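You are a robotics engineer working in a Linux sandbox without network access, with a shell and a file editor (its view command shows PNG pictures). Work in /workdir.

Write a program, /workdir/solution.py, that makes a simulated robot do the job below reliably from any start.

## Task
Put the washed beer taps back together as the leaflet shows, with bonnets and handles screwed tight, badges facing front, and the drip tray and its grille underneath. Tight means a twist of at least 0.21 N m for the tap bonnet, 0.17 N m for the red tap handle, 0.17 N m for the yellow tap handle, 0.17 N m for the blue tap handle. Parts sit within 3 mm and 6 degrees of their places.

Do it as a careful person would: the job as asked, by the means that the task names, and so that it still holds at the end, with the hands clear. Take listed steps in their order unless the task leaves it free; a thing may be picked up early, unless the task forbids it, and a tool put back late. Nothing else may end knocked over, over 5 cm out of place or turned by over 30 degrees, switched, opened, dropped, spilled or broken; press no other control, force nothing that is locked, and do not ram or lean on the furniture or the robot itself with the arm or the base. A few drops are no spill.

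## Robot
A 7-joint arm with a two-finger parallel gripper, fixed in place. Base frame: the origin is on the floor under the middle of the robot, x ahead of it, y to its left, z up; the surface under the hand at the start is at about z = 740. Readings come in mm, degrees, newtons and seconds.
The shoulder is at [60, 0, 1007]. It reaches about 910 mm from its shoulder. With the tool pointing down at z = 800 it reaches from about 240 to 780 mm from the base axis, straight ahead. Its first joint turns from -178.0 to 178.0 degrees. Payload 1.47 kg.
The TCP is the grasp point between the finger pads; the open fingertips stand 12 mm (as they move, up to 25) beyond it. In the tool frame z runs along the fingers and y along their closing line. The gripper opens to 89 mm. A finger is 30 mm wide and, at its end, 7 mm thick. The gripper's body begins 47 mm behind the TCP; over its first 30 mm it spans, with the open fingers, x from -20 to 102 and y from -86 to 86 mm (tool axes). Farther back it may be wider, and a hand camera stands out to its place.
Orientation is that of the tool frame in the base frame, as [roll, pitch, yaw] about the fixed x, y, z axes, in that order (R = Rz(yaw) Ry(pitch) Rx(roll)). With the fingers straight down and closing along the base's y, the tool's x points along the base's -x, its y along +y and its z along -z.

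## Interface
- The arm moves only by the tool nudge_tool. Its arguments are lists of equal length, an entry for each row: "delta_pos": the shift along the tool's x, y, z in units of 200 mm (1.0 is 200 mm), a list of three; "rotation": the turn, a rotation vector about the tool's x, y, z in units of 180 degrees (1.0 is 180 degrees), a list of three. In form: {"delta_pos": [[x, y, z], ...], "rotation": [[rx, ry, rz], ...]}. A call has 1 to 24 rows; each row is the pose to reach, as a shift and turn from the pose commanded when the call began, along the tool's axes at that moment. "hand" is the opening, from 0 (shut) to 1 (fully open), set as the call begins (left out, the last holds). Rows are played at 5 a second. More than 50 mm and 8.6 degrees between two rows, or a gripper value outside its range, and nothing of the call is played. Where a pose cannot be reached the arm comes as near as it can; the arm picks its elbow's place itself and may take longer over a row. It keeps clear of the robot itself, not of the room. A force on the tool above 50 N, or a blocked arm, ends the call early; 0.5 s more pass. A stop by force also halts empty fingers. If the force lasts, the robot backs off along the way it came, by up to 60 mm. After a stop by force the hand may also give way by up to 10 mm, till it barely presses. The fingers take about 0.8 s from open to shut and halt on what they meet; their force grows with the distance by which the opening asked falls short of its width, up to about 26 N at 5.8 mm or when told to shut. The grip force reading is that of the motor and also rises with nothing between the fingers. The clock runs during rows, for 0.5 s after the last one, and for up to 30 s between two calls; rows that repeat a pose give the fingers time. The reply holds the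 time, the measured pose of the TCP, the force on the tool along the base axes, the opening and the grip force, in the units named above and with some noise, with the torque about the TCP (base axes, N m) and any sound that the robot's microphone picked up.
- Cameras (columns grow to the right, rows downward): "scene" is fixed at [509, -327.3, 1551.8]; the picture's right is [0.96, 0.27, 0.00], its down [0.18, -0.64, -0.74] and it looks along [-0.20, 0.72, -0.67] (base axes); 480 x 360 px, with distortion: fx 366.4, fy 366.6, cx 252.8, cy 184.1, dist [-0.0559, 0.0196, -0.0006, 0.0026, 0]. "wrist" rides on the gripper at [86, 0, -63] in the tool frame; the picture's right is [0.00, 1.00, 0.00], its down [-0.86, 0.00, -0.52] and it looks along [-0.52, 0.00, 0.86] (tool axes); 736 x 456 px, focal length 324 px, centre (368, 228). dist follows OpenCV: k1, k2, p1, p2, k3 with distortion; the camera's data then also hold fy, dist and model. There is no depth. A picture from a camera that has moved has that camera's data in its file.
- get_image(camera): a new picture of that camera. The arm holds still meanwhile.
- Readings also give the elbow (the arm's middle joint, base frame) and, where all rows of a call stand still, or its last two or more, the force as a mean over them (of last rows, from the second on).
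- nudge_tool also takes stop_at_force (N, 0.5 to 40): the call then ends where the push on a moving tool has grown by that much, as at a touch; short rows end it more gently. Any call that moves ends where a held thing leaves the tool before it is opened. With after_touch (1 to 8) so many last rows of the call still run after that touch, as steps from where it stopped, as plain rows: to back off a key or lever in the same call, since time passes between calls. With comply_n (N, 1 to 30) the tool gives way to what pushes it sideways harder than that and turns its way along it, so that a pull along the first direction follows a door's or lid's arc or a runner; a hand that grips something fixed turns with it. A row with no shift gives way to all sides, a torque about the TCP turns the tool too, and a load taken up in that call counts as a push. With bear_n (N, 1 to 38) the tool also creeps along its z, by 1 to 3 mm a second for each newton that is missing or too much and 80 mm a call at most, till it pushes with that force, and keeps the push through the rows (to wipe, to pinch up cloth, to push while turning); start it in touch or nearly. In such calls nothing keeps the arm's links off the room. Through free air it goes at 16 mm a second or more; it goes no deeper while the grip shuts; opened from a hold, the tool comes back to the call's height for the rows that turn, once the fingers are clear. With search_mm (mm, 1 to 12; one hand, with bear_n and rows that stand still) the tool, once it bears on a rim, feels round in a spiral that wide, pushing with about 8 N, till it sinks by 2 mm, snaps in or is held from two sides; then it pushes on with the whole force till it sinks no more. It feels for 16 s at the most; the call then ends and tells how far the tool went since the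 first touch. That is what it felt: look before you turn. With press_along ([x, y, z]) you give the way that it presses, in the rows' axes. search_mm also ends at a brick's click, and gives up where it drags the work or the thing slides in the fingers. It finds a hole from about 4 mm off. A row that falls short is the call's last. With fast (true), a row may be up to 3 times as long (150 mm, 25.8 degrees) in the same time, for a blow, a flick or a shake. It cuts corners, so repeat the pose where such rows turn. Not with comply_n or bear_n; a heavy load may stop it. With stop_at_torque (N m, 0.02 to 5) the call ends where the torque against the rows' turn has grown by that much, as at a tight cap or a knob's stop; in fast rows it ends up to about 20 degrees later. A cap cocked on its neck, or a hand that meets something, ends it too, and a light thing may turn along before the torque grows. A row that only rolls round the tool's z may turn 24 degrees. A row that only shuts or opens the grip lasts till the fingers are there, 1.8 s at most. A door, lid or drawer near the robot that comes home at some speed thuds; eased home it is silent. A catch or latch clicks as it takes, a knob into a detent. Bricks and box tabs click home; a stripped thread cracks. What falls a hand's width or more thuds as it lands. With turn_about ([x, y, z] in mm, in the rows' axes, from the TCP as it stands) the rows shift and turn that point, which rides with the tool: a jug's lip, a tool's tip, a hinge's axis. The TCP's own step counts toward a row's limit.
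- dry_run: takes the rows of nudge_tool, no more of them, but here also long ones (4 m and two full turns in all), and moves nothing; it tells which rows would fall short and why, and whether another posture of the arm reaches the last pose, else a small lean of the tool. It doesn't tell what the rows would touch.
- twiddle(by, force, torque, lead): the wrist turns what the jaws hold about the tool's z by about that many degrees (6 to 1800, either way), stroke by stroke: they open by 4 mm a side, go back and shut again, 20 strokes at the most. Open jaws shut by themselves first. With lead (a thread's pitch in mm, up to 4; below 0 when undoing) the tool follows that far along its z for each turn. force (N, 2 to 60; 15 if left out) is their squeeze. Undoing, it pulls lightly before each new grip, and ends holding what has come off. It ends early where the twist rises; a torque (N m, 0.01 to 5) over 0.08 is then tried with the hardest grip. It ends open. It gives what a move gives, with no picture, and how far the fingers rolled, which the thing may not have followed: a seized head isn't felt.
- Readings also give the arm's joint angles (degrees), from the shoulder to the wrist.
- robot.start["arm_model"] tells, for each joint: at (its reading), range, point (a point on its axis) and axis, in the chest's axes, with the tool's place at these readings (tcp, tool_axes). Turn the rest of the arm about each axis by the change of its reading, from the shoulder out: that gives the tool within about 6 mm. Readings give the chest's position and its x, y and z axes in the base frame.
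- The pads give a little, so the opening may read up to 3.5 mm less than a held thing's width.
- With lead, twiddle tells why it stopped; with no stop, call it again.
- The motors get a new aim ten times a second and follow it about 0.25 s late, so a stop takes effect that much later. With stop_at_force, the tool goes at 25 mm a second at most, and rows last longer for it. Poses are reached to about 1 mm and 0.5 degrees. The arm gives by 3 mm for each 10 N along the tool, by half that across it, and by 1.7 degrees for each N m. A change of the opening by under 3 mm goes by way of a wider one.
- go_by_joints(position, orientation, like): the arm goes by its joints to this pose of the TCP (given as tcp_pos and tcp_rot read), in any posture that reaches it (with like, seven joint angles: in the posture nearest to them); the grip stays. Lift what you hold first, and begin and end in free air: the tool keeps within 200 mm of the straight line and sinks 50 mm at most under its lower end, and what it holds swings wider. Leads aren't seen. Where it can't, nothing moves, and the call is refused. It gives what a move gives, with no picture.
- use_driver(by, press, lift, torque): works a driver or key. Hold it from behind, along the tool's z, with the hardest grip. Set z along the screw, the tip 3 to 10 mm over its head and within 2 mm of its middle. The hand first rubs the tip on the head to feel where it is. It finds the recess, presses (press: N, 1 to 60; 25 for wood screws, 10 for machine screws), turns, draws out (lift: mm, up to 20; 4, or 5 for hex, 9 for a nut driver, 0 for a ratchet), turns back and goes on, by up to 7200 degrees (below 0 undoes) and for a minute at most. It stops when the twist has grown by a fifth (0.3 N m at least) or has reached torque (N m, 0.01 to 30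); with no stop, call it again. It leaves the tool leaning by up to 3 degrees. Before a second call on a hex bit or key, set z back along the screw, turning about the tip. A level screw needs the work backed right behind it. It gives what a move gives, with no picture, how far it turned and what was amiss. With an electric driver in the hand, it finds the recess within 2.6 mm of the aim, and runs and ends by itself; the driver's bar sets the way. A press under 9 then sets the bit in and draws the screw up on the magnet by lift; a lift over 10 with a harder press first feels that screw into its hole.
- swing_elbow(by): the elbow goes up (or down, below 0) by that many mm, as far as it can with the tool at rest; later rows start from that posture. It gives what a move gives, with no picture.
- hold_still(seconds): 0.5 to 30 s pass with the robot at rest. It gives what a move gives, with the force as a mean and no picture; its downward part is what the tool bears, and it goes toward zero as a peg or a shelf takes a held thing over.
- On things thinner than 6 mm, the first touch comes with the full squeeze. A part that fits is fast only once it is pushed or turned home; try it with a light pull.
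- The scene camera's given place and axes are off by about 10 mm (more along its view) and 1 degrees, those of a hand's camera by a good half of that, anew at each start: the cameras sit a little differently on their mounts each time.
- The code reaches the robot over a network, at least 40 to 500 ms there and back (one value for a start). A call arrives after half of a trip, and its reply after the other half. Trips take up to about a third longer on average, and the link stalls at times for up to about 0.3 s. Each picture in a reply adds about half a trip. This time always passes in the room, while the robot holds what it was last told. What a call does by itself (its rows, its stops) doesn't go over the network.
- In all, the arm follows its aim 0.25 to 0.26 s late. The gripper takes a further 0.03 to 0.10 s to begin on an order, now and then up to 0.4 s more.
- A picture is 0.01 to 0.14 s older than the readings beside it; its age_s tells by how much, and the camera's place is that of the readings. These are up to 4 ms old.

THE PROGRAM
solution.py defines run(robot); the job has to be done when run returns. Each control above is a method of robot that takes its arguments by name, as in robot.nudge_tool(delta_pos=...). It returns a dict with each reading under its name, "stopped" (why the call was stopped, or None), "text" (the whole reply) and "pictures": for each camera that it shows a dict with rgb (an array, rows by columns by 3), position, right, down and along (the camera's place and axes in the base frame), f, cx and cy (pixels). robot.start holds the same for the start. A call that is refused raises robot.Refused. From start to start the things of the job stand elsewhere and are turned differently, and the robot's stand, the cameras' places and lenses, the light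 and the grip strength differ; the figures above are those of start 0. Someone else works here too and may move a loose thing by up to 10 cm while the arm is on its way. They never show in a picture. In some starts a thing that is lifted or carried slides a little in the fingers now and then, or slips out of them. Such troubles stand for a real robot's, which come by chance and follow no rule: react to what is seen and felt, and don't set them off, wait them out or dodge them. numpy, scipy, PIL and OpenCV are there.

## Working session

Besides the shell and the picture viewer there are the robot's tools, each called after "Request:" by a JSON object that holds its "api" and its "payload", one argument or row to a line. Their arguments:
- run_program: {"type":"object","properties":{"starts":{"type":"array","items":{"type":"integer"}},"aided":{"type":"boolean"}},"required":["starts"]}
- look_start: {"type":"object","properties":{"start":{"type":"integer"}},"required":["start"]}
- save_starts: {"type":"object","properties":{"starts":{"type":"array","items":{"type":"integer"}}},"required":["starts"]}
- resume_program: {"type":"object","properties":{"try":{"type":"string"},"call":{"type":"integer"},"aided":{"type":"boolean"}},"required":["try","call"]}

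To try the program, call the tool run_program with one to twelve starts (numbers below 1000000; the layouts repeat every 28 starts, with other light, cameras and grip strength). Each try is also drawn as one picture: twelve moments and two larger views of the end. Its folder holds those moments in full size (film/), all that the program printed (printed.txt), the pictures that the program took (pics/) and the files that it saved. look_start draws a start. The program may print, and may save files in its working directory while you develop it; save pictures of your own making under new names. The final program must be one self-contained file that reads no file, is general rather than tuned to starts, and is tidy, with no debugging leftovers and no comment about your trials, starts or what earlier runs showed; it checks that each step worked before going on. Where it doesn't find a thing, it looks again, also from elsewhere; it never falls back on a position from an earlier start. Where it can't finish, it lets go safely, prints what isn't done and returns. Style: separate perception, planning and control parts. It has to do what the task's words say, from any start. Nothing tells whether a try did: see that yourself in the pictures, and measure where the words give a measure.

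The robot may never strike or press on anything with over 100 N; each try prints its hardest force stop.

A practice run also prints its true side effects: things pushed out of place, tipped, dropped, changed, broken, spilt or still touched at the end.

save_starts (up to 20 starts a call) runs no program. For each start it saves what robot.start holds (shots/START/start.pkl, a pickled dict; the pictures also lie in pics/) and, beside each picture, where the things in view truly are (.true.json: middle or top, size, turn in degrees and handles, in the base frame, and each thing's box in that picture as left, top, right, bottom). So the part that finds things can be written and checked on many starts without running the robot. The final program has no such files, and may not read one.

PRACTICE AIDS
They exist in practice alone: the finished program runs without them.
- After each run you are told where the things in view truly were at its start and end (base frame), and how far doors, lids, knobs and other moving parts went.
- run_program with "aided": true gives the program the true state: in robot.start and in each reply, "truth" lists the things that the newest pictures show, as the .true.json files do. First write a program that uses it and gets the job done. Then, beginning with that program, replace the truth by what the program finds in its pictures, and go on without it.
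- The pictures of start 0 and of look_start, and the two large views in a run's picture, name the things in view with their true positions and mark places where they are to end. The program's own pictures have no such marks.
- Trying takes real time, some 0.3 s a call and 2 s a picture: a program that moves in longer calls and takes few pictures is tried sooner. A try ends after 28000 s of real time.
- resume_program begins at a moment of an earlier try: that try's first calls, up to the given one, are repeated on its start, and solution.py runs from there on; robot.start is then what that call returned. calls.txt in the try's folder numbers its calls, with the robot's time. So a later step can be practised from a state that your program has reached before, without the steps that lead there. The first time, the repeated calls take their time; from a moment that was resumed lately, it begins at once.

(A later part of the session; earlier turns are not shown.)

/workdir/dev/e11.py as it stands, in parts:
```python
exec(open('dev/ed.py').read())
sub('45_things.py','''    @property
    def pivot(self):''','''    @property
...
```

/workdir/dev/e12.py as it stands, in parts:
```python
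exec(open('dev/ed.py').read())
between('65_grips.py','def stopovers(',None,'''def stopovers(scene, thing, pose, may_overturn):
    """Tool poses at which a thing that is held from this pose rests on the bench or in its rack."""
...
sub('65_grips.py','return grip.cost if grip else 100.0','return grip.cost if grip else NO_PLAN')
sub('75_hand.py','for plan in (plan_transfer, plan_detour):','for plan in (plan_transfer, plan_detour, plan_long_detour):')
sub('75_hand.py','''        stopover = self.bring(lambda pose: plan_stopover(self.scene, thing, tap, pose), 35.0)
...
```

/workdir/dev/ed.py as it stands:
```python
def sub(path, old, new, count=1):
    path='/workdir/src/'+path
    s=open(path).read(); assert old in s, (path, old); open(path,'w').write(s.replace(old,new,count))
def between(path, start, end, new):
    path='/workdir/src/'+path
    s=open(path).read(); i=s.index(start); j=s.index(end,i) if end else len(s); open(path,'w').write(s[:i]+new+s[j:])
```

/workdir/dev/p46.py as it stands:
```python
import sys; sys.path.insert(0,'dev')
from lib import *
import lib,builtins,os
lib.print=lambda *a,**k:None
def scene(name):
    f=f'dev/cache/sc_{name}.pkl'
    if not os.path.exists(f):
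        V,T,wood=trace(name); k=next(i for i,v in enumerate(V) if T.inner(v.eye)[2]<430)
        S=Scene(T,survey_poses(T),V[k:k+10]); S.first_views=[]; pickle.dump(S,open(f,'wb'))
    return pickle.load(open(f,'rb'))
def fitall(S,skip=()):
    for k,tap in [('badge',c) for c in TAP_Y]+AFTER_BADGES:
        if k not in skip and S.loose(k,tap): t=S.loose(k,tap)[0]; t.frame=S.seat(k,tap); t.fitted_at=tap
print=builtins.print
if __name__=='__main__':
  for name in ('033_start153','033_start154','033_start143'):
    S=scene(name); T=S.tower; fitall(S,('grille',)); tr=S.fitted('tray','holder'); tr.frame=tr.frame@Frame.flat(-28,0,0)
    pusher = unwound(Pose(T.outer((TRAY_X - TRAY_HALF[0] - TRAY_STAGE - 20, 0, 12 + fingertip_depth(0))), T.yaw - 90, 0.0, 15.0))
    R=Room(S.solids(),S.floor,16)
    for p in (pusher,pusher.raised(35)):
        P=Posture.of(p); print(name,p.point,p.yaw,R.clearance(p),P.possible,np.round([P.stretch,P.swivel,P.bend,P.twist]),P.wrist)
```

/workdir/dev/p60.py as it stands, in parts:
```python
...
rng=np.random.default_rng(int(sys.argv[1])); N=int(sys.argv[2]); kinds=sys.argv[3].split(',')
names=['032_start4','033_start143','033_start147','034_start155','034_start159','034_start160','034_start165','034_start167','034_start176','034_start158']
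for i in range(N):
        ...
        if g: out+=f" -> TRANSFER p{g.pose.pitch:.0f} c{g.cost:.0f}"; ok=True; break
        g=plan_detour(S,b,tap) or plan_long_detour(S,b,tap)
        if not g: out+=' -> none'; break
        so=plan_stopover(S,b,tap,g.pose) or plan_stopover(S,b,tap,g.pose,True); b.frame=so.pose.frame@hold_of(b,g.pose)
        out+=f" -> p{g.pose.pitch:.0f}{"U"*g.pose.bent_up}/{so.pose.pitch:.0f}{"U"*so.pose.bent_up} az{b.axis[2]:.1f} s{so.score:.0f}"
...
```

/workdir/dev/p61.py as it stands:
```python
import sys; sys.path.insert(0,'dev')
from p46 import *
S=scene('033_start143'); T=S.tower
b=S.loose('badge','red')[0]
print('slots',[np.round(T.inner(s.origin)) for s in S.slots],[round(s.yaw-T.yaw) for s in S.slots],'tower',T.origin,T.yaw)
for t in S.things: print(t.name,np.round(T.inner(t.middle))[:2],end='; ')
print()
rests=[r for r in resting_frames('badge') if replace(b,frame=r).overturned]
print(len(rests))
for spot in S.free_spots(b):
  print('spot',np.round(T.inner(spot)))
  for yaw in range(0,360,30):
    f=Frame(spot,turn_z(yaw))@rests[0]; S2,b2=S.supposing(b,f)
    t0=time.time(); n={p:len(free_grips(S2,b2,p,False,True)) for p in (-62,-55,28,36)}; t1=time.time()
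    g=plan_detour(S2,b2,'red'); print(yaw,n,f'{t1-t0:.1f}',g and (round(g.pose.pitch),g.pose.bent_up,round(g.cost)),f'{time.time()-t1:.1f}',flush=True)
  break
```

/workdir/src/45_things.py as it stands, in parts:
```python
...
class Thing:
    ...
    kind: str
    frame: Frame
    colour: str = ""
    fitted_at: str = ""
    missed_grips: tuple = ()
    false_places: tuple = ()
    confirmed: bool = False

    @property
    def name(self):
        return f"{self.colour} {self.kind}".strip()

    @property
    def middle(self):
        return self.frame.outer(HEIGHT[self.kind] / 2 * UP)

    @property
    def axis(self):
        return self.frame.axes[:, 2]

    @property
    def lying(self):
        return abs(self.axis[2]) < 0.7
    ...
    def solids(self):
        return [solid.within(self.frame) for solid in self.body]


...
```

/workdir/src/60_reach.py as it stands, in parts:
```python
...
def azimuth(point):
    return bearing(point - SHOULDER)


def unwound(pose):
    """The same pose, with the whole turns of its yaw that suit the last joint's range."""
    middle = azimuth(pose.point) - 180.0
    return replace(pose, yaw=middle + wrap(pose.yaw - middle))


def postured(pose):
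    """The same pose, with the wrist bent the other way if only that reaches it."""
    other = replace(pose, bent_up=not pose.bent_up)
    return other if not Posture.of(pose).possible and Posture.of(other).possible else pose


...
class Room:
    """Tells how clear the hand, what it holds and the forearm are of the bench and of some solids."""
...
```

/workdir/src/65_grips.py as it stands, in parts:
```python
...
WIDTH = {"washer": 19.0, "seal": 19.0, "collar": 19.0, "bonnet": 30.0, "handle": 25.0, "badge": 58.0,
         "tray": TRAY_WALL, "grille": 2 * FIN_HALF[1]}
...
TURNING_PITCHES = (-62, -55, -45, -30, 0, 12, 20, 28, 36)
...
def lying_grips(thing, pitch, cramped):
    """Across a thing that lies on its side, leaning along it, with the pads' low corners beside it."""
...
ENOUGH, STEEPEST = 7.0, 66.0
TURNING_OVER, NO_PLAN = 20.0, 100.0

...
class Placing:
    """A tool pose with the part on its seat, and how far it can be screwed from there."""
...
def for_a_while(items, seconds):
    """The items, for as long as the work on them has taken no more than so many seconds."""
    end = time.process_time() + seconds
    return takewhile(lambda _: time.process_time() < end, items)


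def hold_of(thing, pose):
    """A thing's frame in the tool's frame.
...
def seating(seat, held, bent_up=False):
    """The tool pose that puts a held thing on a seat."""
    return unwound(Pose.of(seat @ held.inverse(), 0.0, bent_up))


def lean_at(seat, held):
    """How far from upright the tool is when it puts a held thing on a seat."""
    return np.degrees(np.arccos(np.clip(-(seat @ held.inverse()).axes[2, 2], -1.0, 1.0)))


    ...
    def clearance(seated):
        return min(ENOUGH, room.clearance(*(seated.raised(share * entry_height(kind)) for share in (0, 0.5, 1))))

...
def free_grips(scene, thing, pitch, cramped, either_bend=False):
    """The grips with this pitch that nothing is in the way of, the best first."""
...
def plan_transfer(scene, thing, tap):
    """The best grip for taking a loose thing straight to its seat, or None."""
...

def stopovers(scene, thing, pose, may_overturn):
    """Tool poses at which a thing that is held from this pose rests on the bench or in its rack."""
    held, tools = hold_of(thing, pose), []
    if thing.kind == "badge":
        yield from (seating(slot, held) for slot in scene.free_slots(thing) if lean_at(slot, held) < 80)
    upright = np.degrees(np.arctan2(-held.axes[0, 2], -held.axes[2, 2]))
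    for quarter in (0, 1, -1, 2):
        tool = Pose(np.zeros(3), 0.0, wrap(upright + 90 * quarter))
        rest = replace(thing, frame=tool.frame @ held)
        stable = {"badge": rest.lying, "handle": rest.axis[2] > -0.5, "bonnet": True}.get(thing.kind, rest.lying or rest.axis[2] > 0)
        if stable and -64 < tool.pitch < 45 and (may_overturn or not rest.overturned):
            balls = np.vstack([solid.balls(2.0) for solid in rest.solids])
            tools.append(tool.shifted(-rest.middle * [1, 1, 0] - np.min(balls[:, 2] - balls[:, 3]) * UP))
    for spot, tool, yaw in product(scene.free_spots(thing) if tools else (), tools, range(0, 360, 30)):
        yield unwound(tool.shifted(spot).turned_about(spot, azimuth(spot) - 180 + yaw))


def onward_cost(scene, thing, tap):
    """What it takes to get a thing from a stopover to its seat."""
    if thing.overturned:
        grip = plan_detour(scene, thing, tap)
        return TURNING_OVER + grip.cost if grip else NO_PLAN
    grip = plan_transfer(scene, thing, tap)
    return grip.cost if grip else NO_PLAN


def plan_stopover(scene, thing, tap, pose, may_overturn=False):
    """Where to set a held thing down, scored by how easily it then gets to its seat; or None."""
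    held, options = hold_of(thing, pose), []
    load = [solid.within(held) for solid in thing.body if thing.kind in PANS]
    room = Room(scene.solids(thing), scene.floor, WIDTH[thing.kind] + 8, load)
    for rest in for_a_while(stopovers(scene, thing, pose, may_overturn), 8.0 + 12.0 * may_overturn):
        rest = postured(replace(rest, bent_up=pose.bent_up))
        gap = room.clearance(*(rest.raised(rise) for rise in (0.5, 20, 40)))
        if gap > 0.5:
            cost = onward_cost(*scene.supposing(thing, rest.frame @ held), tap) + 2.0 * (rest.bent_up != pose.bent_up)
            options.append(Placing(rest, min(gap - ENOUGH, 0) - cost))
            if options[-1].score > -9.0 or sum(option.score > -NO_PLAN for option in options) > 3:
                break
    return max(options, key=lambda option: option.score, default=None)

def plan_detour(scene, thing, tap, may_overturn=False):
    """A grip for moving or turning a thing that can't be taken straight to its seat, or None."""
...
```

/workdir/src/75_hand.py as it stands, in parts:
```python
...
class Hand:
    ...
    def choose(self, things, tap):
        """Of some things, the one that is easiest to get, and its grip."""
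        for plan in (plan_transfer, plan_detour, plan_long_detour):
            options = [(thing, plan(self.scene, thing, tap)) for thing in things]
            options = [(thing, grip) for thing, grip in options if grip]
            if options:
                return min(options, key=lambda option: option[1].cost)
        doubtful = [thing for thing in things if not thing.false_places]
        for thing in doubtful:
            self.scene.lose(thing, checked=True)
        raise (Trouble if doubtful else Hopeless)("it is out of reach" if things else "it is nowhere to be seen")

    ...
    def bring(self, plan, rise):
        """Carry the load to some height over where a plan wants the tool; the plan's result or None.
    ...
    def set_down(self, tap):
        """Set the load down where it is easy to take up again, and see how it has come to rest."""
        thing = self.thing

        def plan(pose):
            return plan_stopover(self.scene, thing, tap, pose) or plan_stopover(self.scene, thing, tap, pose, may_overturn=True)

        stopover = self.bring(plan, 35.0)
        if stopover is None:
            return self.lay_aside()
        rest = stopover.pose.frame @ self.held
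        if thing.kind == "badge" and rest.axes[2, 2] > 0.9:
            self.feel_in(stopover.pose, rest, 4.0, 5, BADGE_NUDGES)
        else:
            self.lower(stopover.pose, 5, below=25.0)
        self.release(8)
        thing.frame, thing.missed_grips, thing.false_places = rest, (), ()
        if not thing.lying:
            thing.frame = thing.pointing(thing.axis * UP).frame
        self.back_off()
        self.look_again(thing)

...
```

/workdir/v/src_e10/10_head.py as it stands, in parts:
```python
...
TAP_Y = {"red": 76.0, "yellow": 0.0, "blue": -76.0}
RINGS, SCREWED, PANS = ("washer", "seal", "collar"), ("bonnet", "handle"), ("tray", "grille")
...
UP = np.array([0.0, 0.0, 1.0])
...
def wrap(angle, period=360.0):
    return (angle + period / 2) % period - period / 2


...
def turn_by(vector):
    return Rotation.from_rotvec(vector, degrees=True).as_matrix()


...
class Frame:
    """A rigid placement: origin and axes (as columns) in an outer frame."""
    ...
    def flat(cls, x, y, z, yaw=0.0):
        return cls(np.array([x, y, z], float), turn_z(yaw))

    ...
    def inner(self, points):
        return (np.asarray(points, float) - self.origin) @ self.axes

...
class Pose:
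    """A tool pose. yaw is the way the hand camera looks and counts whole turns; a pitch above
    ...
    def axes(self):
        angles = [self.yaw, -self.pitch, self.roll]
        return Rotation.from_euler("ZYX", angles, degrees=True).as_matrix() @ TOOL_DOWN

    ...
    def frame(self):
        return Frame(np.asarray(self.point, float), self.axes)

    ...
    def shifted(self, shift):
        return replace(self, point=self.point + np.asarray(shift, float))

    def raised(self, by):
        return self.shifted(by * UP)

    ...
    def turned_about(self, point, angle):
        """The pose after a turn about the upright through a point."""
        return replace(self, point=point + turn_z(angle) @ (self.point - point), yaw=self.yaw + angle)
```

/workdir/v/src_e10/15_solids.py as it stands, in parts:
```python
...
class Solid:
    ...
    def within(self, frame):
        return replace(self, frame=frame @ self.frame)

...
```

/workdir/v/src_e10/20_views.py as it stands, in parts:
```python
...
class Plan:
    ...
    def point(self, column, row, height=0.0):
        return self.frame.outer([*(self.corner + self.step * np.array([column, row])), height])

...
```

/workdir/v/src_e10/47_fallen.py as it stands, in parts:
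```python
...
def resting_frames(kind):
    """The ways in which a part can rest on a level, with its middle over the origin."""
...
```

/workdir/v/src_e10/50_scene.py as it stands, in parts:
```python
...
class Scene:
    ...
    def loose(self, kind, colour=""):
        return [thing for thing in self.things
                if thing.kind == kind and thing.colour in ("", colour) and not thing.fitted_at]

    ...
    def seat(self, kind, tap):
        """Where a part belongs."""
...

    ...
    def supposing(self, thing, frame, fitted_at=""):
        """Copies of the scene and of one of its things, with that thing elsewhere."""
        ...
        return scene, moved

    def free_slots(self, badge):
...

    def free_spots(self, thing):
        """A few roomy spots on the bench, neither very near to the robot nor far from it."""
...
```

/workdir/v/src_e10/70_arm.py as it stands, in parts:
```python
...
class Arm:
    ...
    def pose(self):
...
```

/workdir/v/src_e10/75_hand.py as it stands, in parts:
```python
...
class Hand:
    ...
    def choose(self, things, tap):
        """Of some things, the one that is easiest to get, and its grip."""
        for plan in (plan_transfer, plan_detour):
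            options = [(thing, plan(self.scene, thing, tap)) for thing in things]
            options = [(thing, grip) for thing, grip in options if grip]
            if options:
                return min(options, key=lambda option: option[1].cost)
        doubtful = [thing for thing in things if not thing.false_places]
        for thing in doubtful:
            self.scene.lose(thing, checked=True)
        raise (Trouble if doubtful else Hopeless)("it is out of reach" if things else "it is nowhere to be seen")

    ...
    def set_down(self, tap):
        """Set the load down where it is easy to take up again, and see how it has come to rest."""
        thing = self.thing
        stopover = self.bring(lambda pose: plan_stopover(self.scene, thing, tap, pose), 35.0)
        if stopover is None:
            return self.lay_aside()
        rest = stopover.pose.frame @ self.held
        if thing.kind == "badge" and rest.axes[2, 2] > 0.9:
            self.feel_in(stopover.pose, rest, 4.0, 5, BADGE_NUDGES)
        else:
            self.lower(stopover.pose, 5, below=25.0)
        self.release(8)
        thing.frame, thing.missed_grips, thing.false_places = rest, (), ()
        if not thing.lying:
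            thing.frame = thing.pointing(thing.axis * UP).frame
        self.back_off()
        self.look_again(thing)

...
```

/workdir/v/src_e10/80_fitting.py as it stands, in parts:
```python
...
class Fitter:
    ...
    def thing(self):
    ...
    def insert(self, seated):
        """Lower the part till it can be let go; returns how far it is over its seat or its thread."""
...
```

```bash
cd /workdir; python3 - <<'EOF'
exec(open('dev/ed.py').read())
sub('65_grips.py','''        yield from (seating(slot, held) for slot in scene.free_slots(thing) if lean_at(slot, held) < 80)
''','''        slots = [slot @ Frame.flat(0, 0, 0, flip) for slot in scene.free_slots(thing) for flip in (0, 180)]
        yield from (seating(slot, held) for slot in slots if lean_at(slot, held) < 80)
''')
EOF
python3 dev/p61.py | tail -12; (timeout 500 python3 dev/p60.py 11 18 badge > v/b11.txt 2>&1 &) ; timeout 500 python3 dev/p60.py 12 18 badge > v/b12.txt 2>&1; cat v/b11.txt v/b12.txt | cut -c1-170 | grep -E "FAIL|OV"
```

```text
0 {-62: 9, -55: 8, 28: 8, 36: 7} 0.3 (-62, True, 6) 0.2
30 {-62: 9, -55: 9, 28: 9, 36: 9} 0.3 (-62, True, 6) 0.2
60 {-62: 7, -55: 9, 28: 9, 36: 8} 0.3 (-62, True, 10) 0.2
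90 {-62: 5, -55: 7, 28: 5, 36: 5} 0.3 None 3.4
120 {-62: 5, -55: 7, 28: 3, 36: 3} 0.2 None 2.8
150 {-62: 7, -55: 8, 28: 3, 36: 4} 0.2 None 3.2
180 {-62: 9, -55: 8, 28: 6, 36: 6} 0.3 (-62, False, 2) 0.1
210 {-62: 7, -55: 9, 28: 11, 36: 9} 0.3 (-62, False, 2) 0.1
240 {-62: 5, -55: 8, 28: 11, 36: 10} 0.3 (-62, False, 9) 0.1
270 {-62: 4, -55: 7, 28: 7, 36: 6} 0.3 (-62, False, 12) 0.1
300 {-62: 5, -55: 7, 28: 5, 36: 4} 0.2 (-62, True, 7) 0.1
330 {-62: 7, -55: 7, 28: 5, 36: 6} 0.3 (-62, True, 6) 0.1
OK   start143  badge  red    (-80,-286,0) ax [0.9 0.4 0. ]OV -> p-62/-62U az0.0 s-24 -> p-62/28 az1.0 s-1 -> TRANSFER p-10 c1 13s
FAIL start158  badge  red    (9,-85,5) ax [0.3 1.  0. ]OV -> none 3s
OK   start155  badge  yellow (-122,46,5) ax [-0.1 -1.   0. ]OV -> p-55/34 az1.0 s-4 -> TRANSFER p-10 c4 2s
FAIL start167  badge  red    (-8,-67,5) ax [ 1.  -0.2  0. ] -> none 2s
OK   start158  badge  blue   (-242,135,0) ax [1.  0.2 0. ]OV -> p-62U/-62 az-0.0 s-24 -> p-62/27 az1.0 s-1 -> TRANSFER p-10 c1 43s
OK   start155  badge  blue   (-225,-257,0) ax [ 0.1 -1.   0. ]OV -> p12/-78 az1.0 s-3 -> TRANSFER p-20 c3 2s
OK   start158  badge  blue   (-240,103,0) ax [ 0.5 -0.9  0. ]OV -> p-62U/27 az1.0 s-9 -> TRANSFER p-20 c1 4s
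OK   start158  badge  yellow (-245,101,0) ax [ 0.7 -0.7  0. ]OV -> p-55/30U az1.0 s-107 -> p12/12 az1.0 s-2 -> TRANSFER p-20 c2 9s
OK   start165  badge  yellow (-153,67,5) ax [-0.5 -0.9  0. ]OV -> p20/-65 az1.0 s-5 -> TRANSFER p-20 c2 3s
FAIL start160  badge  yellow (-126,-17,5) ax [0.8 0.6 0. ]OV -> none 74s
OK   start165  badge  red    (-203,-210,0) ax [-0.9  0.4  0. ]OV -> p-62U/27 az1.0 s-3 -> TRANSFER p-20 c1 0s
FAIL start167  badge  yellow (1,-96,5) ax [-0.9  0.4  0. ] -> none 2s
OK   start158  badge  yellow (16,109,5) ax [-0.3 -1.   0. ]OV -> p-62/-62 az-0.0 s-26 -> p-62/27 az1.0 s-5 -> TRANSFER p-10 c5 47s
FAIL start159  badge  red    (-240,-195,0) ax [-0.3  1.   0. ]OV -> none 51s
FAIL start4    badge  red    (-138,-297,0) ax [ 0.7 -0.7  0. ]OV -> none 59s
OK   start176  badge  yellow (-173,-178,0) ax [-1.  0.  0.]OV -> p-62U/24 az1.0 s-8 -> TRANSFER p-10 c2 1s
OK   start159  badge  yellow (-113,-12,5) ax [-1.   0.2  0. ]OV -> p-62U/27 az1.0 s-4 -> TRANSFER p-20 c2 1s
OK   start158  badge  yellow (-13,184,0) ax [-0.7 -0.7  0. ]OV -> p0/0 az0.0 s-26 -> p-62/27 az1.0 s-5 -> TRANSFER p-10 c5 49s
FAIL start147  badge  yellow (-92,40,5) ax [-0.1  1.   0. ] -> none 5s
FAIL start143  badge  red    (39,95,5) ax [-0.3  1.   0. ] -> none 3s
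FAIL start176  badge  yellow (37,82,5) ax [0.7 0.7 0. ]OV -> none 4s
```

```bash
cd /workdir; cat > dev/p61.py <<'EOF'
import sys; sys.path.insert(0,'dev')
from p46 import *
for name,col,done in (('034_start159','red',()),('032_start4','red',()),('034_start160','yellow',('red','blue'))):
  S=scene(name); T=S.tower
  for c in done: t=S.loose('badge',c)[0]; t.frame=S.seat('badge',c); t.fitted_at=c
  b=S.loose('badge',col)[0]
  print(name,'slots',[np.round(T.inner(s.origin)) for s in S.slots],[round(s.yaw-T.yaw) for s in S.slots],'tower',T.origin,T.yaw,'own',np.round(T.inner(b.middle)))
  rests=[r for r in resting_frames('badge') if replace(b,frame=r).overturned]
  spot=S.free_spots(b)[0]; S2,b2=S.supposing(b,Frame(spot,np.eye(3))@rests[0])
  room=Room(S2.solids(b2),S2.floor,66)
  for pitch in (-62,-55,-45,12,20,28,36):
    out=[]
    for g in lying_grips(b2,pitch,False):
      held=hold_of(b2,g.pose)
      for i,sl in enumerate(S2.free_slots(b2)):
        for flip in (0,180):
          slot=sl@Frame.flat(0,0,0,flip)
          if lean_at(slot,held)<80:
            r=postured(seating(slot,held)); gap=room.clearance(*(r.raised(x) for x in (.5,20,40)))
            if gap>0.5:
              tr=plan_transfer(*S2.supposing(b2,slot),col)
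              out.append((i,flip,round(r.pitch),round(r.roll),r.bent_up,tr and round(tr.cost)))
    print(pitch,out[:6])
EOF
python3 dev/p61.py
```

```text
034_start159 slots [array([-142.,  258.,    6.]), array([ 11., 302.,   6.]), array([-65., 280.,   6.])] [16, 16, 15] tower [360.52 523.16 740.17] 45.004453925324285 own [-65. 280.  45.]
-62 [(0, 180, 28, 0, False, None), (0, 180, 27, -17, False, None), (0, 180, 24, -33, False, None)]
-55 [(0, 180, 34, -18, False, None), (0, 180, 30, -35, False, None)]
-45 []
12 []
20 []
28 []
36 []
032_start4 slots [array([-61., 273.,   6.]), array([-221.,  260.,    6.]), array([-141.,  266.,    6.])] [5, 5, 5] tower [624.77 164.82 740.22] -0.011839567165756659 own [-141.  266.   45.]
-62 [(0, 180, 28, 0, False, 1), (0, 0, 27, -17, False, 1), (0, 180, 27, -17, False, 1), (0, 0, 24, -33, False, 1), (0, 180, 24, -33, False, 1)]
-55 [(0, 180, 35, 0, False, 1), (0, 0, 34, -18, False, 1), (0, 180, 34, -18, False, 1), (0, 180, 30, -35, False, 1)]
-45 []
12 []
20 []
28 []
36 []
034_start160 slots [array([-128.,  275.,    6.]), array([ 32., 270.,   6.]), array([-48., 273.,   6.])] [-3, -2, -4] tower [537.46 558.69 739.81] 45.03175075865187 own [ 32. 270.  45.]
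-62 [(1, 180, 27, 17, False, None), (0, 180, 28, 0, False, None), (2, 180, 28, 0, False, None), (0, 180, 27, -17, False, None), (2, 180, 27, -17, False, None), (0, 180, 24, -33, False, None)]
-55 [(0, 180, 35, 0, False, None), (1, 180, 35, 0, False, None), (2, 180, 35, 0, False, None), (0, 180, 34, -18, False, None), (2, 180, 34, -18, False, None), (0, 180, 30, -35, False, None)]
-45 [(0, 180, 45, 0, False, None), (1, 180, 45, 0, False, None), (2, 180, 45, 0, False, None), (0, 180, 43, -21, False, None), (1, 180, 43, -21, False, None), (2, 180, 43, -21, False, None)]
12 [(0, 180, -71, 52, False, None), (0, 180, -58, 70, False, None)]
20 [(0, 180, -65, -38, True, None), (1, 180, -65, -38, True, None), (2, 180, -65, -38, True, None), (0, 180, -70, 0, False, None), (1, 180, -70, 0, False, None), (2, 180, -70, 0, False, None)]
28 [(0, 180, -59, -30, True, None), (2, 180, -59, -30, True, None), (0, 180, -62, 0, False, None), (1, 180, -62, 0, False, None), (2, 180, -62, 0, False, None), (0, 180, -59, 30, False, None)]
36 [(0, 180, -51, -25, True, None), (2, 180, -51, -25, True, None), (0, 180, -54, 0, False, None), (1, 180, -54, 0, False, None), (2, 180, -54, 0, False, None), (0, 180, -51, 25, False, None)]
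```

```bash
cd /workdir; python3 - <<'EOF'
exec(open('dev/ed.py').read())
sub('65_grips.py','''    grip = plan_transfer(scene, thing, tap)
    return grip.cost if grip else NO_PLAN

''','''    grip = plan_transfer(scene, thing, tap)
    return grip.cost if grip else TURNING_ROUND if thing.kind == "badge" and not thing.lying else NO_PLAN

''')
sub('65_grips.py','TURNING_OVER, NO_PLAN = 20.0, 100.0','TURNING_ROUND, TURNING_OVER, NO_PLAN = 14.0, 20.0, 100.0')
EOF
cat > dev/p62.py <<'EOF'
import sys; sys.path.insert(0,'dev')
from p46 import *
names=['032_start4','033_start143','033_start147','034_start155','034_start159','034_start160','034_start165','034_start167','034_start176','034_start158']
for name in names[int(sys.argv[1])::2]:
  S=scene(name); T=S.tower
  for col in TAP_Y:
    b=S.loose('badge',col)[0]; S2,b2=S.supposing(b,b.frame@Frame.flat(0,0,0,180)); t0=time.time(); out=''
    for step in range(3):
        g=plan_transfer(S2,b2,col)
        if g: out+=f" -> TRANSFER p{g.pose.pitch:.0f} c{g.cost:.0f}"; break
        g=plan_detour(S2,b2,col)
        if not g: out+=' -> none'; break
        so=plan_stopover(S2,b2,col,g.pose); b2.frame=so.pose.frame@hold_of(b2,g.pose)
        out+=f" -> p{g.pose.pitch:.0f}/{so.pose.pitch:.0f} az{b2.axis[2]:.1f} s{so.score:.0f}"
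    print(name,col,out,f'{time.time()-t0:.0f}s',flush=True)
EOF
(timeout 400 python3 dev/p62.py 0 > v/b11.txt 2>&1 &) ; timeout 400 python3 dev/p62.py 1 > v/b12.txt 2>&1; sleep 20; cat v/b11.txt v/b12.txt | grep -v "^0[^>]*> TRANSFER"
```

```text
033_start147 yellow  -> p-0/-0 az1.0 s-1 -> TRANSFER p-30 c1 1s
034_start159 red  -> p-0/-0 az1.0 s-0 -> TRANSFER p-30 c0 1s
034_start159 yellow  -> p12/12 az1.0 s-14 -> p12/12 az1.0 s-14 -> p12/12 az1.0 s-14 4s
034_start176 yellow  -> p12/12 az1.0 s-14 -> p12/12 az1.0 s-14 -> p12/12 az1.0 s-14 4s
033_start143 yellow  -> p12/12 az1.0 s-14 -> p12/12 az1.0 s-14 -> p12/12 az1.0 s-14 4s
034_start155 red  -> p12/12 az1.0 s-14 -> p12/12 az1.0 s-14 -> p12/12 az1.0 s-14 3s
034_start155 yellow  -> p28/28 az1.0 s-14 -> p28/28 az1.0 s-14 -> p28/28 az1.0 s-14 3s
034_start160 red  -> p20/20 az1.0 s-14 -> p20/20 az1.0 s-14 -> p20/20 az1.0 s-14 3s
034_start160 yellow  -> p36/36 az1.0 s-14 -> p36/36 az1.0 s-14 -> p36/36 az1.0 s-14 3s
034_start160 blue  -> p-0/-0 az1.0 s-1 -> TRANSFER p-30 c1 0s
034_start158 yellow  -> p12/12 az1.0 s-14 -> p12/12 az1.0 s-14 -> p12/12 az1.0 s-14 3s
```

```bash
cd /workdir; python3 - <<'EOF'
exec(open('dev/ed.py').read())
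between('65_grips.py','def stopovers(',None,'''def stopovers(scene, thing, pose, may_overturn):
    """Tool poses at which a thing that is held from this pose rests on the bench or in its rack.

    A badge may also be stood on its foot, leaning so that it will tip onto its back.
    """
    held, tools = hold_of(thing, pose), []
    if thing.kind == "badge":
        slots = [slot @ Frame.flat(0, 0, 0, flip) for slot in scene.free_slots(thing) for flip in (0, 180)]
        yield from (seating(slot, held) for slot in slots if lean_at(slot, held) < 80)
    upright = np.degrees(np.arctan2(-held.axes[0, 2], -held.axes[2, 2]))
    for turn in (0, 90, -90, 180, 16, -16)[:6 if thing.kind == "badge" else 4]:
        tool = Pose(np.zeros(3), 0.0, wrap(upright + turn))
        rest = replace(thing, frame=tool.frame @ held)
        stable = {"badge": rest.lying or rest.tipping, "handle": rest.axis[2] > -0.5, "bonnet": True}
        if (stable.get(thing.kind, rest.lying or rest.axis[2] > 0) and -64 < tool.pitch < 45
                and (may_overturn or not rest.overturned)):
            balls = np.vstack([solid.balls(2.0) for solid in rest.solids])
            tools.append(tool.shifted(-rest.middle * [1, 1, 0] - np.min(balls[:, 2] - balls[:, 3]) * UP))
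    for spot, tool, yaw in product(scene.free_spots(thing) if tools else (), tools, range(0, 360, 30)):
        yield unwound(tool.shifted(spot).turned_about(spot, azimuth(spot) - 180 + yaw))


def onward_cost(scene, thing, tap):
    """What it takes to get a thing from a stopover to its seat."""
    if thing.tipping:
        return TIPPING
    if thing.overturned:
        grip = plan_detour(scene, thing, tap)
        return TURNING_OVER + grip.cost if grip else NO_PLAN
    grip = plan_transfer(scene, thing, tap)
    return grip.cost if grip else NO_PLAN


def plan_stopover(scene, thing, tap, pose, may_overturn=False):
    """Where to set a held thing down, scored by how easily it then gets to its seat; or None."""
    held, options = hold_of(thing, pose), []
    load = [solid.within(held) for solid in thing.body if thing.kind in PANS]
    room = Room(scene.solids(thing), scene.floor, WIDTH[thing.kind] + 8, load)
    for rest in for_a_while(stopovers(scene, thing, pose, may_overturn), 8.0 + 12.0 * may_overturn):
        rest = postured(replace(rest, bent_up=pose.bent_up))
        gap = room.clearance(*(rest.raised(rise) for rise in (0.5, 20, 40)))
        if gap > 0.5:
            cost = onward_cost(*scene.supposing(thing, rest.frame @ held), tap) + 2.0 * (rest.bent_up != pose.bent_up)
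            options.append(Placing(rest, min(gap - ENOUGH, 0) - cost))
            if options[-1].score > -9.0 or sum(option.score > -NO_PLAN for option in options) > 3:
                break
    return max(options, key=lambda option: option.score, default=None)


def plan_detour(scene, thing, tap, may_overturn=False):
    """A grip for moving or turning a thing that can't be taken straight to its seat, or None."""
    options, tried = [], 14 if thing.kind == "badge" and not may_overturn else 2 if thing.lying else 1
    for cramped, pitch in for_a_while(product((False, True), TURNING_PITCHES), 45.0):
        for grip in for_a_while(free_grips(scene, thing, pitch, cramped, True)[:tried], 8.0):
            stopover = plan_stopover(scene, thing, tap, grip.pose, may_overturn)
            if stopover and stopover.score > -NO_PLAN:
                options.append(replace(grip, cost=grip.cost - stopover.score))
                break
        if any(grip.cost < 18.0 + 2 * TURNING_OVER * may_overturn for grip in options):
            break
    return min(options, key=lambda grip: grip.cost, default=None)


def plan_long_detour(scene, thing, tap):
    """A grip for moving an overturned thing to where there is room to turn it over, or None."""
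    return plan_detour(scene, thing, tap, may_overturn=True) if thing.overturned else None

''')
sub('65_grips.py','TURNING_ROUND, TURNING_OVER, NO_PLAN = 14.0, 20.0, 100.0','TIPPING, TURNING_OVER, NO_PLAN = 14.0, 20.0, 100.0')
sub('45_things.py','''    @property
    def pivot(self):''','''    @property
    def tipping(self):
        """Whether it is a badge that stands on its foot and leans backwards."""
        return self.kind == "badge" and self.axis[2] > 0.9 and self.frame.axes[2, 0] < -0.2

    @property
    def pivot(self):''')
between('75_hand.py','''        def plan(pose):''','''        if stopover is None:''','''        def plan(pose):
            stopover = plan_stopover(self.scene, thing, tap, pose)
            if stopover and stopover.score > -NO_PLAN:
                return stopover
            return plan_stopover(self.scene, thing, tap, pose, may_overturn=True)

        stopover = self.bring(plan, 35.0)
''')
sub('75_hand.py','rest.axes[2, 2] > 0.9:','rest.axes[2, 2] > 0.99:')
s=open('dev/p60.py').read()
s=s.replace("so=plan_stopover(S,b,tap,g.pose) or plan_stopover(S,b,tap,g.pose,True);","so=plan_stopover(S,b,tap,g.pose); so=so if so and so.score>-100 else plan_stopover(S,b,tap,g.pose,True);")
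s=s.replace("""s{so.score:.0f}"
""","""s{so.score:.0f}"
        if b.tipping: out+='TIP'; b.frame=Frame(b.frame.origin*[1,1,0]+(S.floor+6)*UP,b.frame.axes@turn_by([0,74,0]))
""")
open('dev/p60.py','w').write(s)
EOF
(timeout 540 python3 dev/p60.py 11 22 badge > v/b11.txt 2>&1 &) ; timeout 540 python3 dev/p60.py 12 22 badge > v/b12.txt 2>&1; cat v/b11.txt v/b12.txt | cut -c1-170 | grep -E "FAIL|OV|Err"; cat v/b1?.txt | wc -l
```

```text
OK   start143  badge  red    (-80,-286,0) ax [0.9 0.4 0. ]OV -> p-62/-62U az0.0 s-24 -> p-62/28 az1.0 s-1 -> TRANSFER p-10 c1 46s
FAIL start158  badge  red    (9,-85,5) ax [0.3 1.  0. ]OV -> none 3s
OK   start155  badge  yellow (-122,46,5) ax [-0.1 -1.   0. ]OV -> p-55/34 az1.0 s-4 -> TRANSFER p-10 c4 19s
FAIL start167  badge  red    (-8,-67,5) ax [ 1.  -0.2  0. ] -> none 2s
OK   start158  badge  blue   (-242,135,0) ax [1.  0.2 0. ]OV -> p-55U/-55U az0.0 s-25 -> p-62/28 az1.0 s-4 -> TRANSFER p-20 c1 46s
OK   start155  badge  blue   (-225,-257,0) ax [ 0.1 -1.   0. ]OV -> p-62U/44 az0.7 s-5 -> TRANSFER p-28 c3 13s
OK   start158  badge  blue   (-240,103,0) ax [ 0.5 -0.9  0. ]OV -> p-62U/27 az1.0 s-9 -> TRANSFER p-20 c1 53s
OK   start158  badge  yellow (-245,101,0) ax [ 0.7 -0.7  0. ]OV -> p-55/-55 az-0.0 s-24 -> p-62/27 az1.0 s-2 -> TRANSFER p-20 c2 75s
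OK   start165  badge  yellow (-153,67,5) ax [-0.5 -0.9  0. ]OV -> p-62U/44 az0.7 s-3 -> TRANSFER p9 c1 41s
FAIL start160  badge  yellow (-126,-17,5) ax [0.8 0.6 0. ]OV -> none 56s
FAIL start176  badge  blue   (19,-97,5) ax [1.  0.2 0. ]OV -> none 2s
FAIL start167  badge  yellow (15,-76,5) ax [ 1.  -0.2  0. ]OV -> none 3s
OK   start165  badge  red    (-203,-210,0) ax [-0.9  0.4  0. ]OV -> p-55U/35 az1.0 s-8 -> TRANSFER p-20 c1 0s
FAIL start167  badge  yellow (1,-96,5) ax [-0.9  0.4  0. ] -> none 3s
FAIL start158  badge  yellow (16,109,5) ax [-0.3 -1.   0. ]OV -> none 49s
OK   start159  badge  red    (-240,-195,0) ax [-0.3  1.   0. ]OV -> p-62U/-62U az-0.0 s-30 -> p-62/44 az0.7 s-8 -> TRANSFER p12 c8 164s
FAIL start4    badge  red    (-138,-297,0) ax [ 0.7 -0.7  0. ]OV -> none 85s
OK   start176  badge  yellow (-173,-178,0) ax [-1.  0.  0.]OV -> p-62U/44 az0.7 s-8 -> TRANSFER p-31 c6 16s
OK   start159  badge  yellow (-113,-12,5) ax [-1.   0.2  0. ]OV -> p-55U/34 az1.0 s-7 -> TRANSFER p-10 c5 2s
OK   start158  badge  yellow (-13,184,0) ax [-0.7 -0.7  0. ]OV -> p0/0 az0.0 s-26 -> p-62/44 az0.7 s-3 -> TRANSFER p-28 c3 89s
FAIL start147  badge  yellow (-92,40,5) ax [-0.1  1.   0. ] -> none 4s
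FAIL start143  badge  red    (39,95,5) ax [-0.3  1.   0. ] -> none 2s
FAIL start176  badge  yellow (37,82,5) ax [0.7 0.7 0. ]OV -> none 2s
FAIL start160  badge  red    (17,166,0) ax [ 0.9 -0.4  0. ]OV -> none 55s
41
```

```bash
cd /workdir; python3 - <<'EOF'
exec(open('dev/ed.py').read())
between('65_grips.py','def stopovers(',None,'''def bench_poses(thing, held):
    """Tool poses over the origin at which a held thing can be let go, those that overturn it last.

    A badge may also be stood on its foot, leaning so that it will tip onto its back.
    """
    upright, found = np.degrees(np.arctan2(-held.axes[0, 2], -held.axes[2, 2])), []
    for turn in (0, 90, -90, 180) + (TIPPING_LEAN, -TIPPING_LEAN) * (thing.kind == "badge"):
        tool = Pose(np.zeros(3), 0.0, wrap(upright + turn))
        rest = replace(thing, frame=tool.frame @ held)
        stable = {"badge": abs(turn) == 90 or rest.tipping, "handle": rest.axis[2] > -0.5, "bonnet": True}
        if stable.get(thing.kind, rest.lying or rest.axis[2] > 0) and -64 < tool.pitch < 45:
            balls = np.vstack([solid.balls(2.0) for solid in rest.solids])
            found.append((rest.overturned, tool.shifted(-rest.middle * [1, 1, 0] - np.min(balls[:, 2] - balls[:, 3]) * UP)))
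    return [tool for _, tool in sorted(found, key=lambda entry: entry[0])]


def stopovers(scene, thing, held):
    """Tool poses at which a held thing is set down in its rack or on the bench."""
    if thing.kind == "badge":
        slots = [slot @ Frame.flat(0, 0, 0, flip) for slot in scene.free_slots(thing) for flip in (0, 180)]
        yield from (seating(slot, held) for slot in slots if lean_at(slot, held) < 80)
    for tool, spot, yaw in product(bench_poses(thing, held), scene.free_spots(thing), range(0, 360, 30)):
        yield unwound(tool.shifted(spot).turned_about(spot, azimuth(spot) - 180 + yaw))


def onward_cost(scene, thing, tap):
    """What it takes to get a thing from a stopover to its seat. To be turned over, it needs a flat grip."""
    if thing.tipping:
        return TIPPING_COST
    if thing.overturned:
        flat = free_grips(scene, thing, min(TURNING_PITCHES), False, either_bend=True)
        return TURNING_COST + flat[0].cost if flat else NO_PLAN
    grip = plan_transfer(scene, thing, tap)
    return grip.cost if grip else NO_PLAN


def plan_stopover(scene, thing, tap, pose):
    """Where to set a held thing down, scored by how easily it then gets to its seat; or None."""
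    held, options = hold_of(thing, pose), []
    load = [solid.within(held) for solid in thing.body if thing.kind in PANS]
    room = Room(scene.solids(thing), scene.floor, WIDTH[thing.kind] + 8, load)
    for rest in for_a_while(stopovers(scene, thing, held), 8.0):
        rest = postured(replace(rest, bent_up=pose.bent_up))
        gap = room.clearance(*(rest.raised(rise) for rise in (0.5, 20, 40)))
        if gap > 0.5:
            cost = onward_cost(*scene.supposing(thing, rest.frame @ held), tap) + 2.0 * (rest.bent_up != pose.bent_up)
            options.append(Placing(rest, min(gap - ENOUGH, 0) - cost))
            if options[-1].score > -9.0 or sum(option.score > -NO_PLAN for option in options) > 3:
                break
    return max(options, key=lambda option: option.score, default=None)


def plan_detour(scene, thing, tap):
    """A grip for moving or turning a thing that can't be taken straight to its seat, or None."""
    options, tried = [], 6 if thing.kind == "badge" else 2 if thing.lying else 1
    for cramped, pitch in for_a_while(product((False, True), TURNING_PITCHES), 45.0):
        for grip in for_a_while(free_grips(scene, thing, pitch, cramped, either_bend=True)[:tried], 8.0):
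            stopover = plan_stopover(scene, thing, tap, grip.pose)
            options += [replace(grip, cost=grip.cost - stopover.score)] if stopover else []
        if any(grip.cost < TIPPING_COST for grip in options):
            break
    return min(options, key=lambda grip: grip.cost, default=None)

''')
sub('65_grips.py','TIPPING, TURNING_OVER, NO_PLAN = 14.0, 20.0, 100.0','TIPPING_LEAN, TIPPING_COST, TURNING_COST, NO_PLAN = 16, 18.0, 40.0, 100.0')
sub('45_things.py','self.axis[2] > 0.9 and self.frame.axes[2, 0] < -0.2','self.axis[2] > 0.6 and -0.4 < self.frame.axes[2, 0] < -0.2')
between('75_hand.py','''
        def plan(pose):''','''        if stopover is None:''','''        stopover = self.bring(lambda pose: plan_stopover(self.scene, thing, tap, pose), 35.0)
''')
sub('75_hand.py','(plan_transfer, plan_detour, plan_long_detour)','(plan_transfer, plan_detour)')
s=open('dev/p60.py').read()
s=s.replace(" so=so if so and so.score>-100 else plan_stopover(S,b,tap,g.pose,True);","").replace(" or plan_long_detour(S,b,tap)","")
open('dev/p60.py','w').write(s)
EOF
grep -n "def set_down" -A18 src/75_hand.py
(timeout 540 python3 dev/p60.py 11 22 badge > v/b11.txt 2>&1 &) ; timeout 540 python3 dev/p60.py 12 22 badge > v/b12.txt 2>&1; cat v/b11.txt v/b12.txt | cut -c1-170 | grep -E "FAIL|OV|Err"; cat v/b1?.txt | wc -l
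```

```text
280:    def set_down(self, tap):
281-        """Set the load down where it is easy to take up again, and see how it has come to rest."""
282-        thing = self.thing
283-        stopover = self.bring(lambda pose: plan_stopover(self.scene, thing, tap, pose), 35.0)
284-        if stopover is None:
285-            return self.lay_aside()
286-        rest = stopover.pose.frame @ self.held
287-        if thing.kind == "badge" and rest.axes[2, 2] > 0.99:
288-            self.feel_in(stopover.pose, rest, 4.0, 5, BADGE_NUDGES)
289-        else:
290-            self.lower(stopover.pose, 5, below=25.0)
291-        self.release(8)
292-        thing.frame, thing.missed_grips, thing.false_places = rest, (), ()
293-        if not thing.lying:
294-            thing.frame = thing.pointing(thing.axis * UP).frame
295-        self.back_off()
296-        self.look_again(thing)
297-
298-    def lay_aside(self):
OK   start143  badge  red    (-80,-286,0) ax [0.9 0.4 0. ]OV -> p-0/0 az0.0 s-41 -> p-62/28 az1.0 s-1 -> TRANSFER p-10 c1 47s
FAIL start158  badge  red    (9,-85,5) ax [0.3 1.  0. ]OV -> none 1s
OK   start155  badge  yellow (-122,46,5) ax [-0.1 -1.   0. ]OV -> p-55/34 az1.0 s-4 -> TRANSFER p-10 c4 7s
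FAIL start167  badge  red    (-8,-67,5) ax [ 1.  -0.2  0. ] -> none 2s
OK   start158  badge  blue   (-242,135,0) ax [1.  0.2 0. ]OV -> p-45U/-45U az-0.0 s-42 -> p28/28 az0.0 s-41 -> p-62/27 az1.0 s-4 -> TRANSFER p-20 c1 56s
OK   start155  badge  blue   (-225,-257,0) ax [ 0.1 -1.   0. ]OV -> p12/-78 az1.0 s-3 -> TRANSFER p-20 c3 16s
OK   start158  badge  blue   (-240,103,0) ax [ 0.5 -0.9  0. ]OV -> p-62U/27 az1.0 s-9 -> TRANSFER p-20 c1 38s
FAIL start158  badge  yellow (-245,101,0) ax [ 0.7 -0.7  0. ]OV -> p12/12 az-0.0 s-41 -> p-62/44 az0.8 s-18TIP -> none 82s
OK   start165  badge  yellow (-153,67,5) ax [-0.5 -0.9  0. ]OV -> p20/-65 az1.0 s-5 -> TRANSFER p-20 c2 11s
OK   start160  badge  yellow (-126,-17,5) ax [0.8 0.6 0. ]OV -> p36/36 az0.0 s-41 -> p-62/44 az1.0 s-18TIP -> TRANSFER p28 c3 61s
FAIL start176  badge  blue   (19,-97,5) ax [1.  0.2 0. ]OV -> none 2s
FAIL start167  badge  yellow (15,-76,5) ax [ 1.  -0.2  0. ]OV -> none 2s
OK   start165  badge  red    (-203,-210,0) ax [-0.9  0.4  0. ]OV -> p-62U/27 az1.0 s-3 -> TRANSFER p-20 c1 1s
FAIL start167  badge  yellow (1,-96,5) ax [-0.9  0.4  0. ] -> none 3s
OK   start158  badge  yellow (16,109,5) ax [-0.3 -1.   0. ]OV -> p-62/-62U az-0.0 s-45 -> p-55/30 az1.0 s-8 -> TRANSFER p-20 c2 11s
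FAIL start159  badge  red    (-240,-195,0) ax [-0.3  1.   0. ]OV -> p28/28 az0.0 s-41 -> p20/20 az0.0 s-41 -> p20/20 az-0.0 s-41 -> p20/20 az0.0 s-41 155s
FAIL start4    badge  red    (-138,-297,0) ax [ 0.7 -0.7  0. ]OV -> p36/36 az0.0 s-43 -> p-0/0 az0.0 s-43 -> p-0/0 az0.0 s-43 -> p-0/0 az0.0 s-43 175s
OK   start176  badge  yellow (-173,-178,0) ax [-1.  0.  0.]OV -> p-62U/24 az1.0 s-8 -> TRANSFER p-10 c2 1s
OK   start159  badge  yellow (-113,-12,5) ax [-1.   0.2  0. ]OV -> p-62U/27 az1.0 s-4 -> TRANSFER p-20 c2 1s
OK   start158  badge  yellow (-13,184,0) ax [-0.7 -0.7  0. ]OV -> p0/0 az0.0 s-41 -> p-62/27 az1.0 s-5 -> TRANSFER p-10 c5 11s
FAIL start147  badge  yellow (-92,40,5) ax [-0.1  1.   0. ] -> none 4s
FAIL start143  badge  red    (39,95,5) ax [-0.3  1.   0. ] -> none 2s
FAIL start176  badge  yellow (37,82,5) ax [0.7 0.7 0. ]OV -> none 1s
OK   start160  badge  red    (17,166,0) ax [ 0.9 -0.4  0. ]OV -> p-30/-30 az-0.0 s-41 -> p-62/44 az1.0 s-18TIP -> TRANSFER p36 c1 45s
41
```

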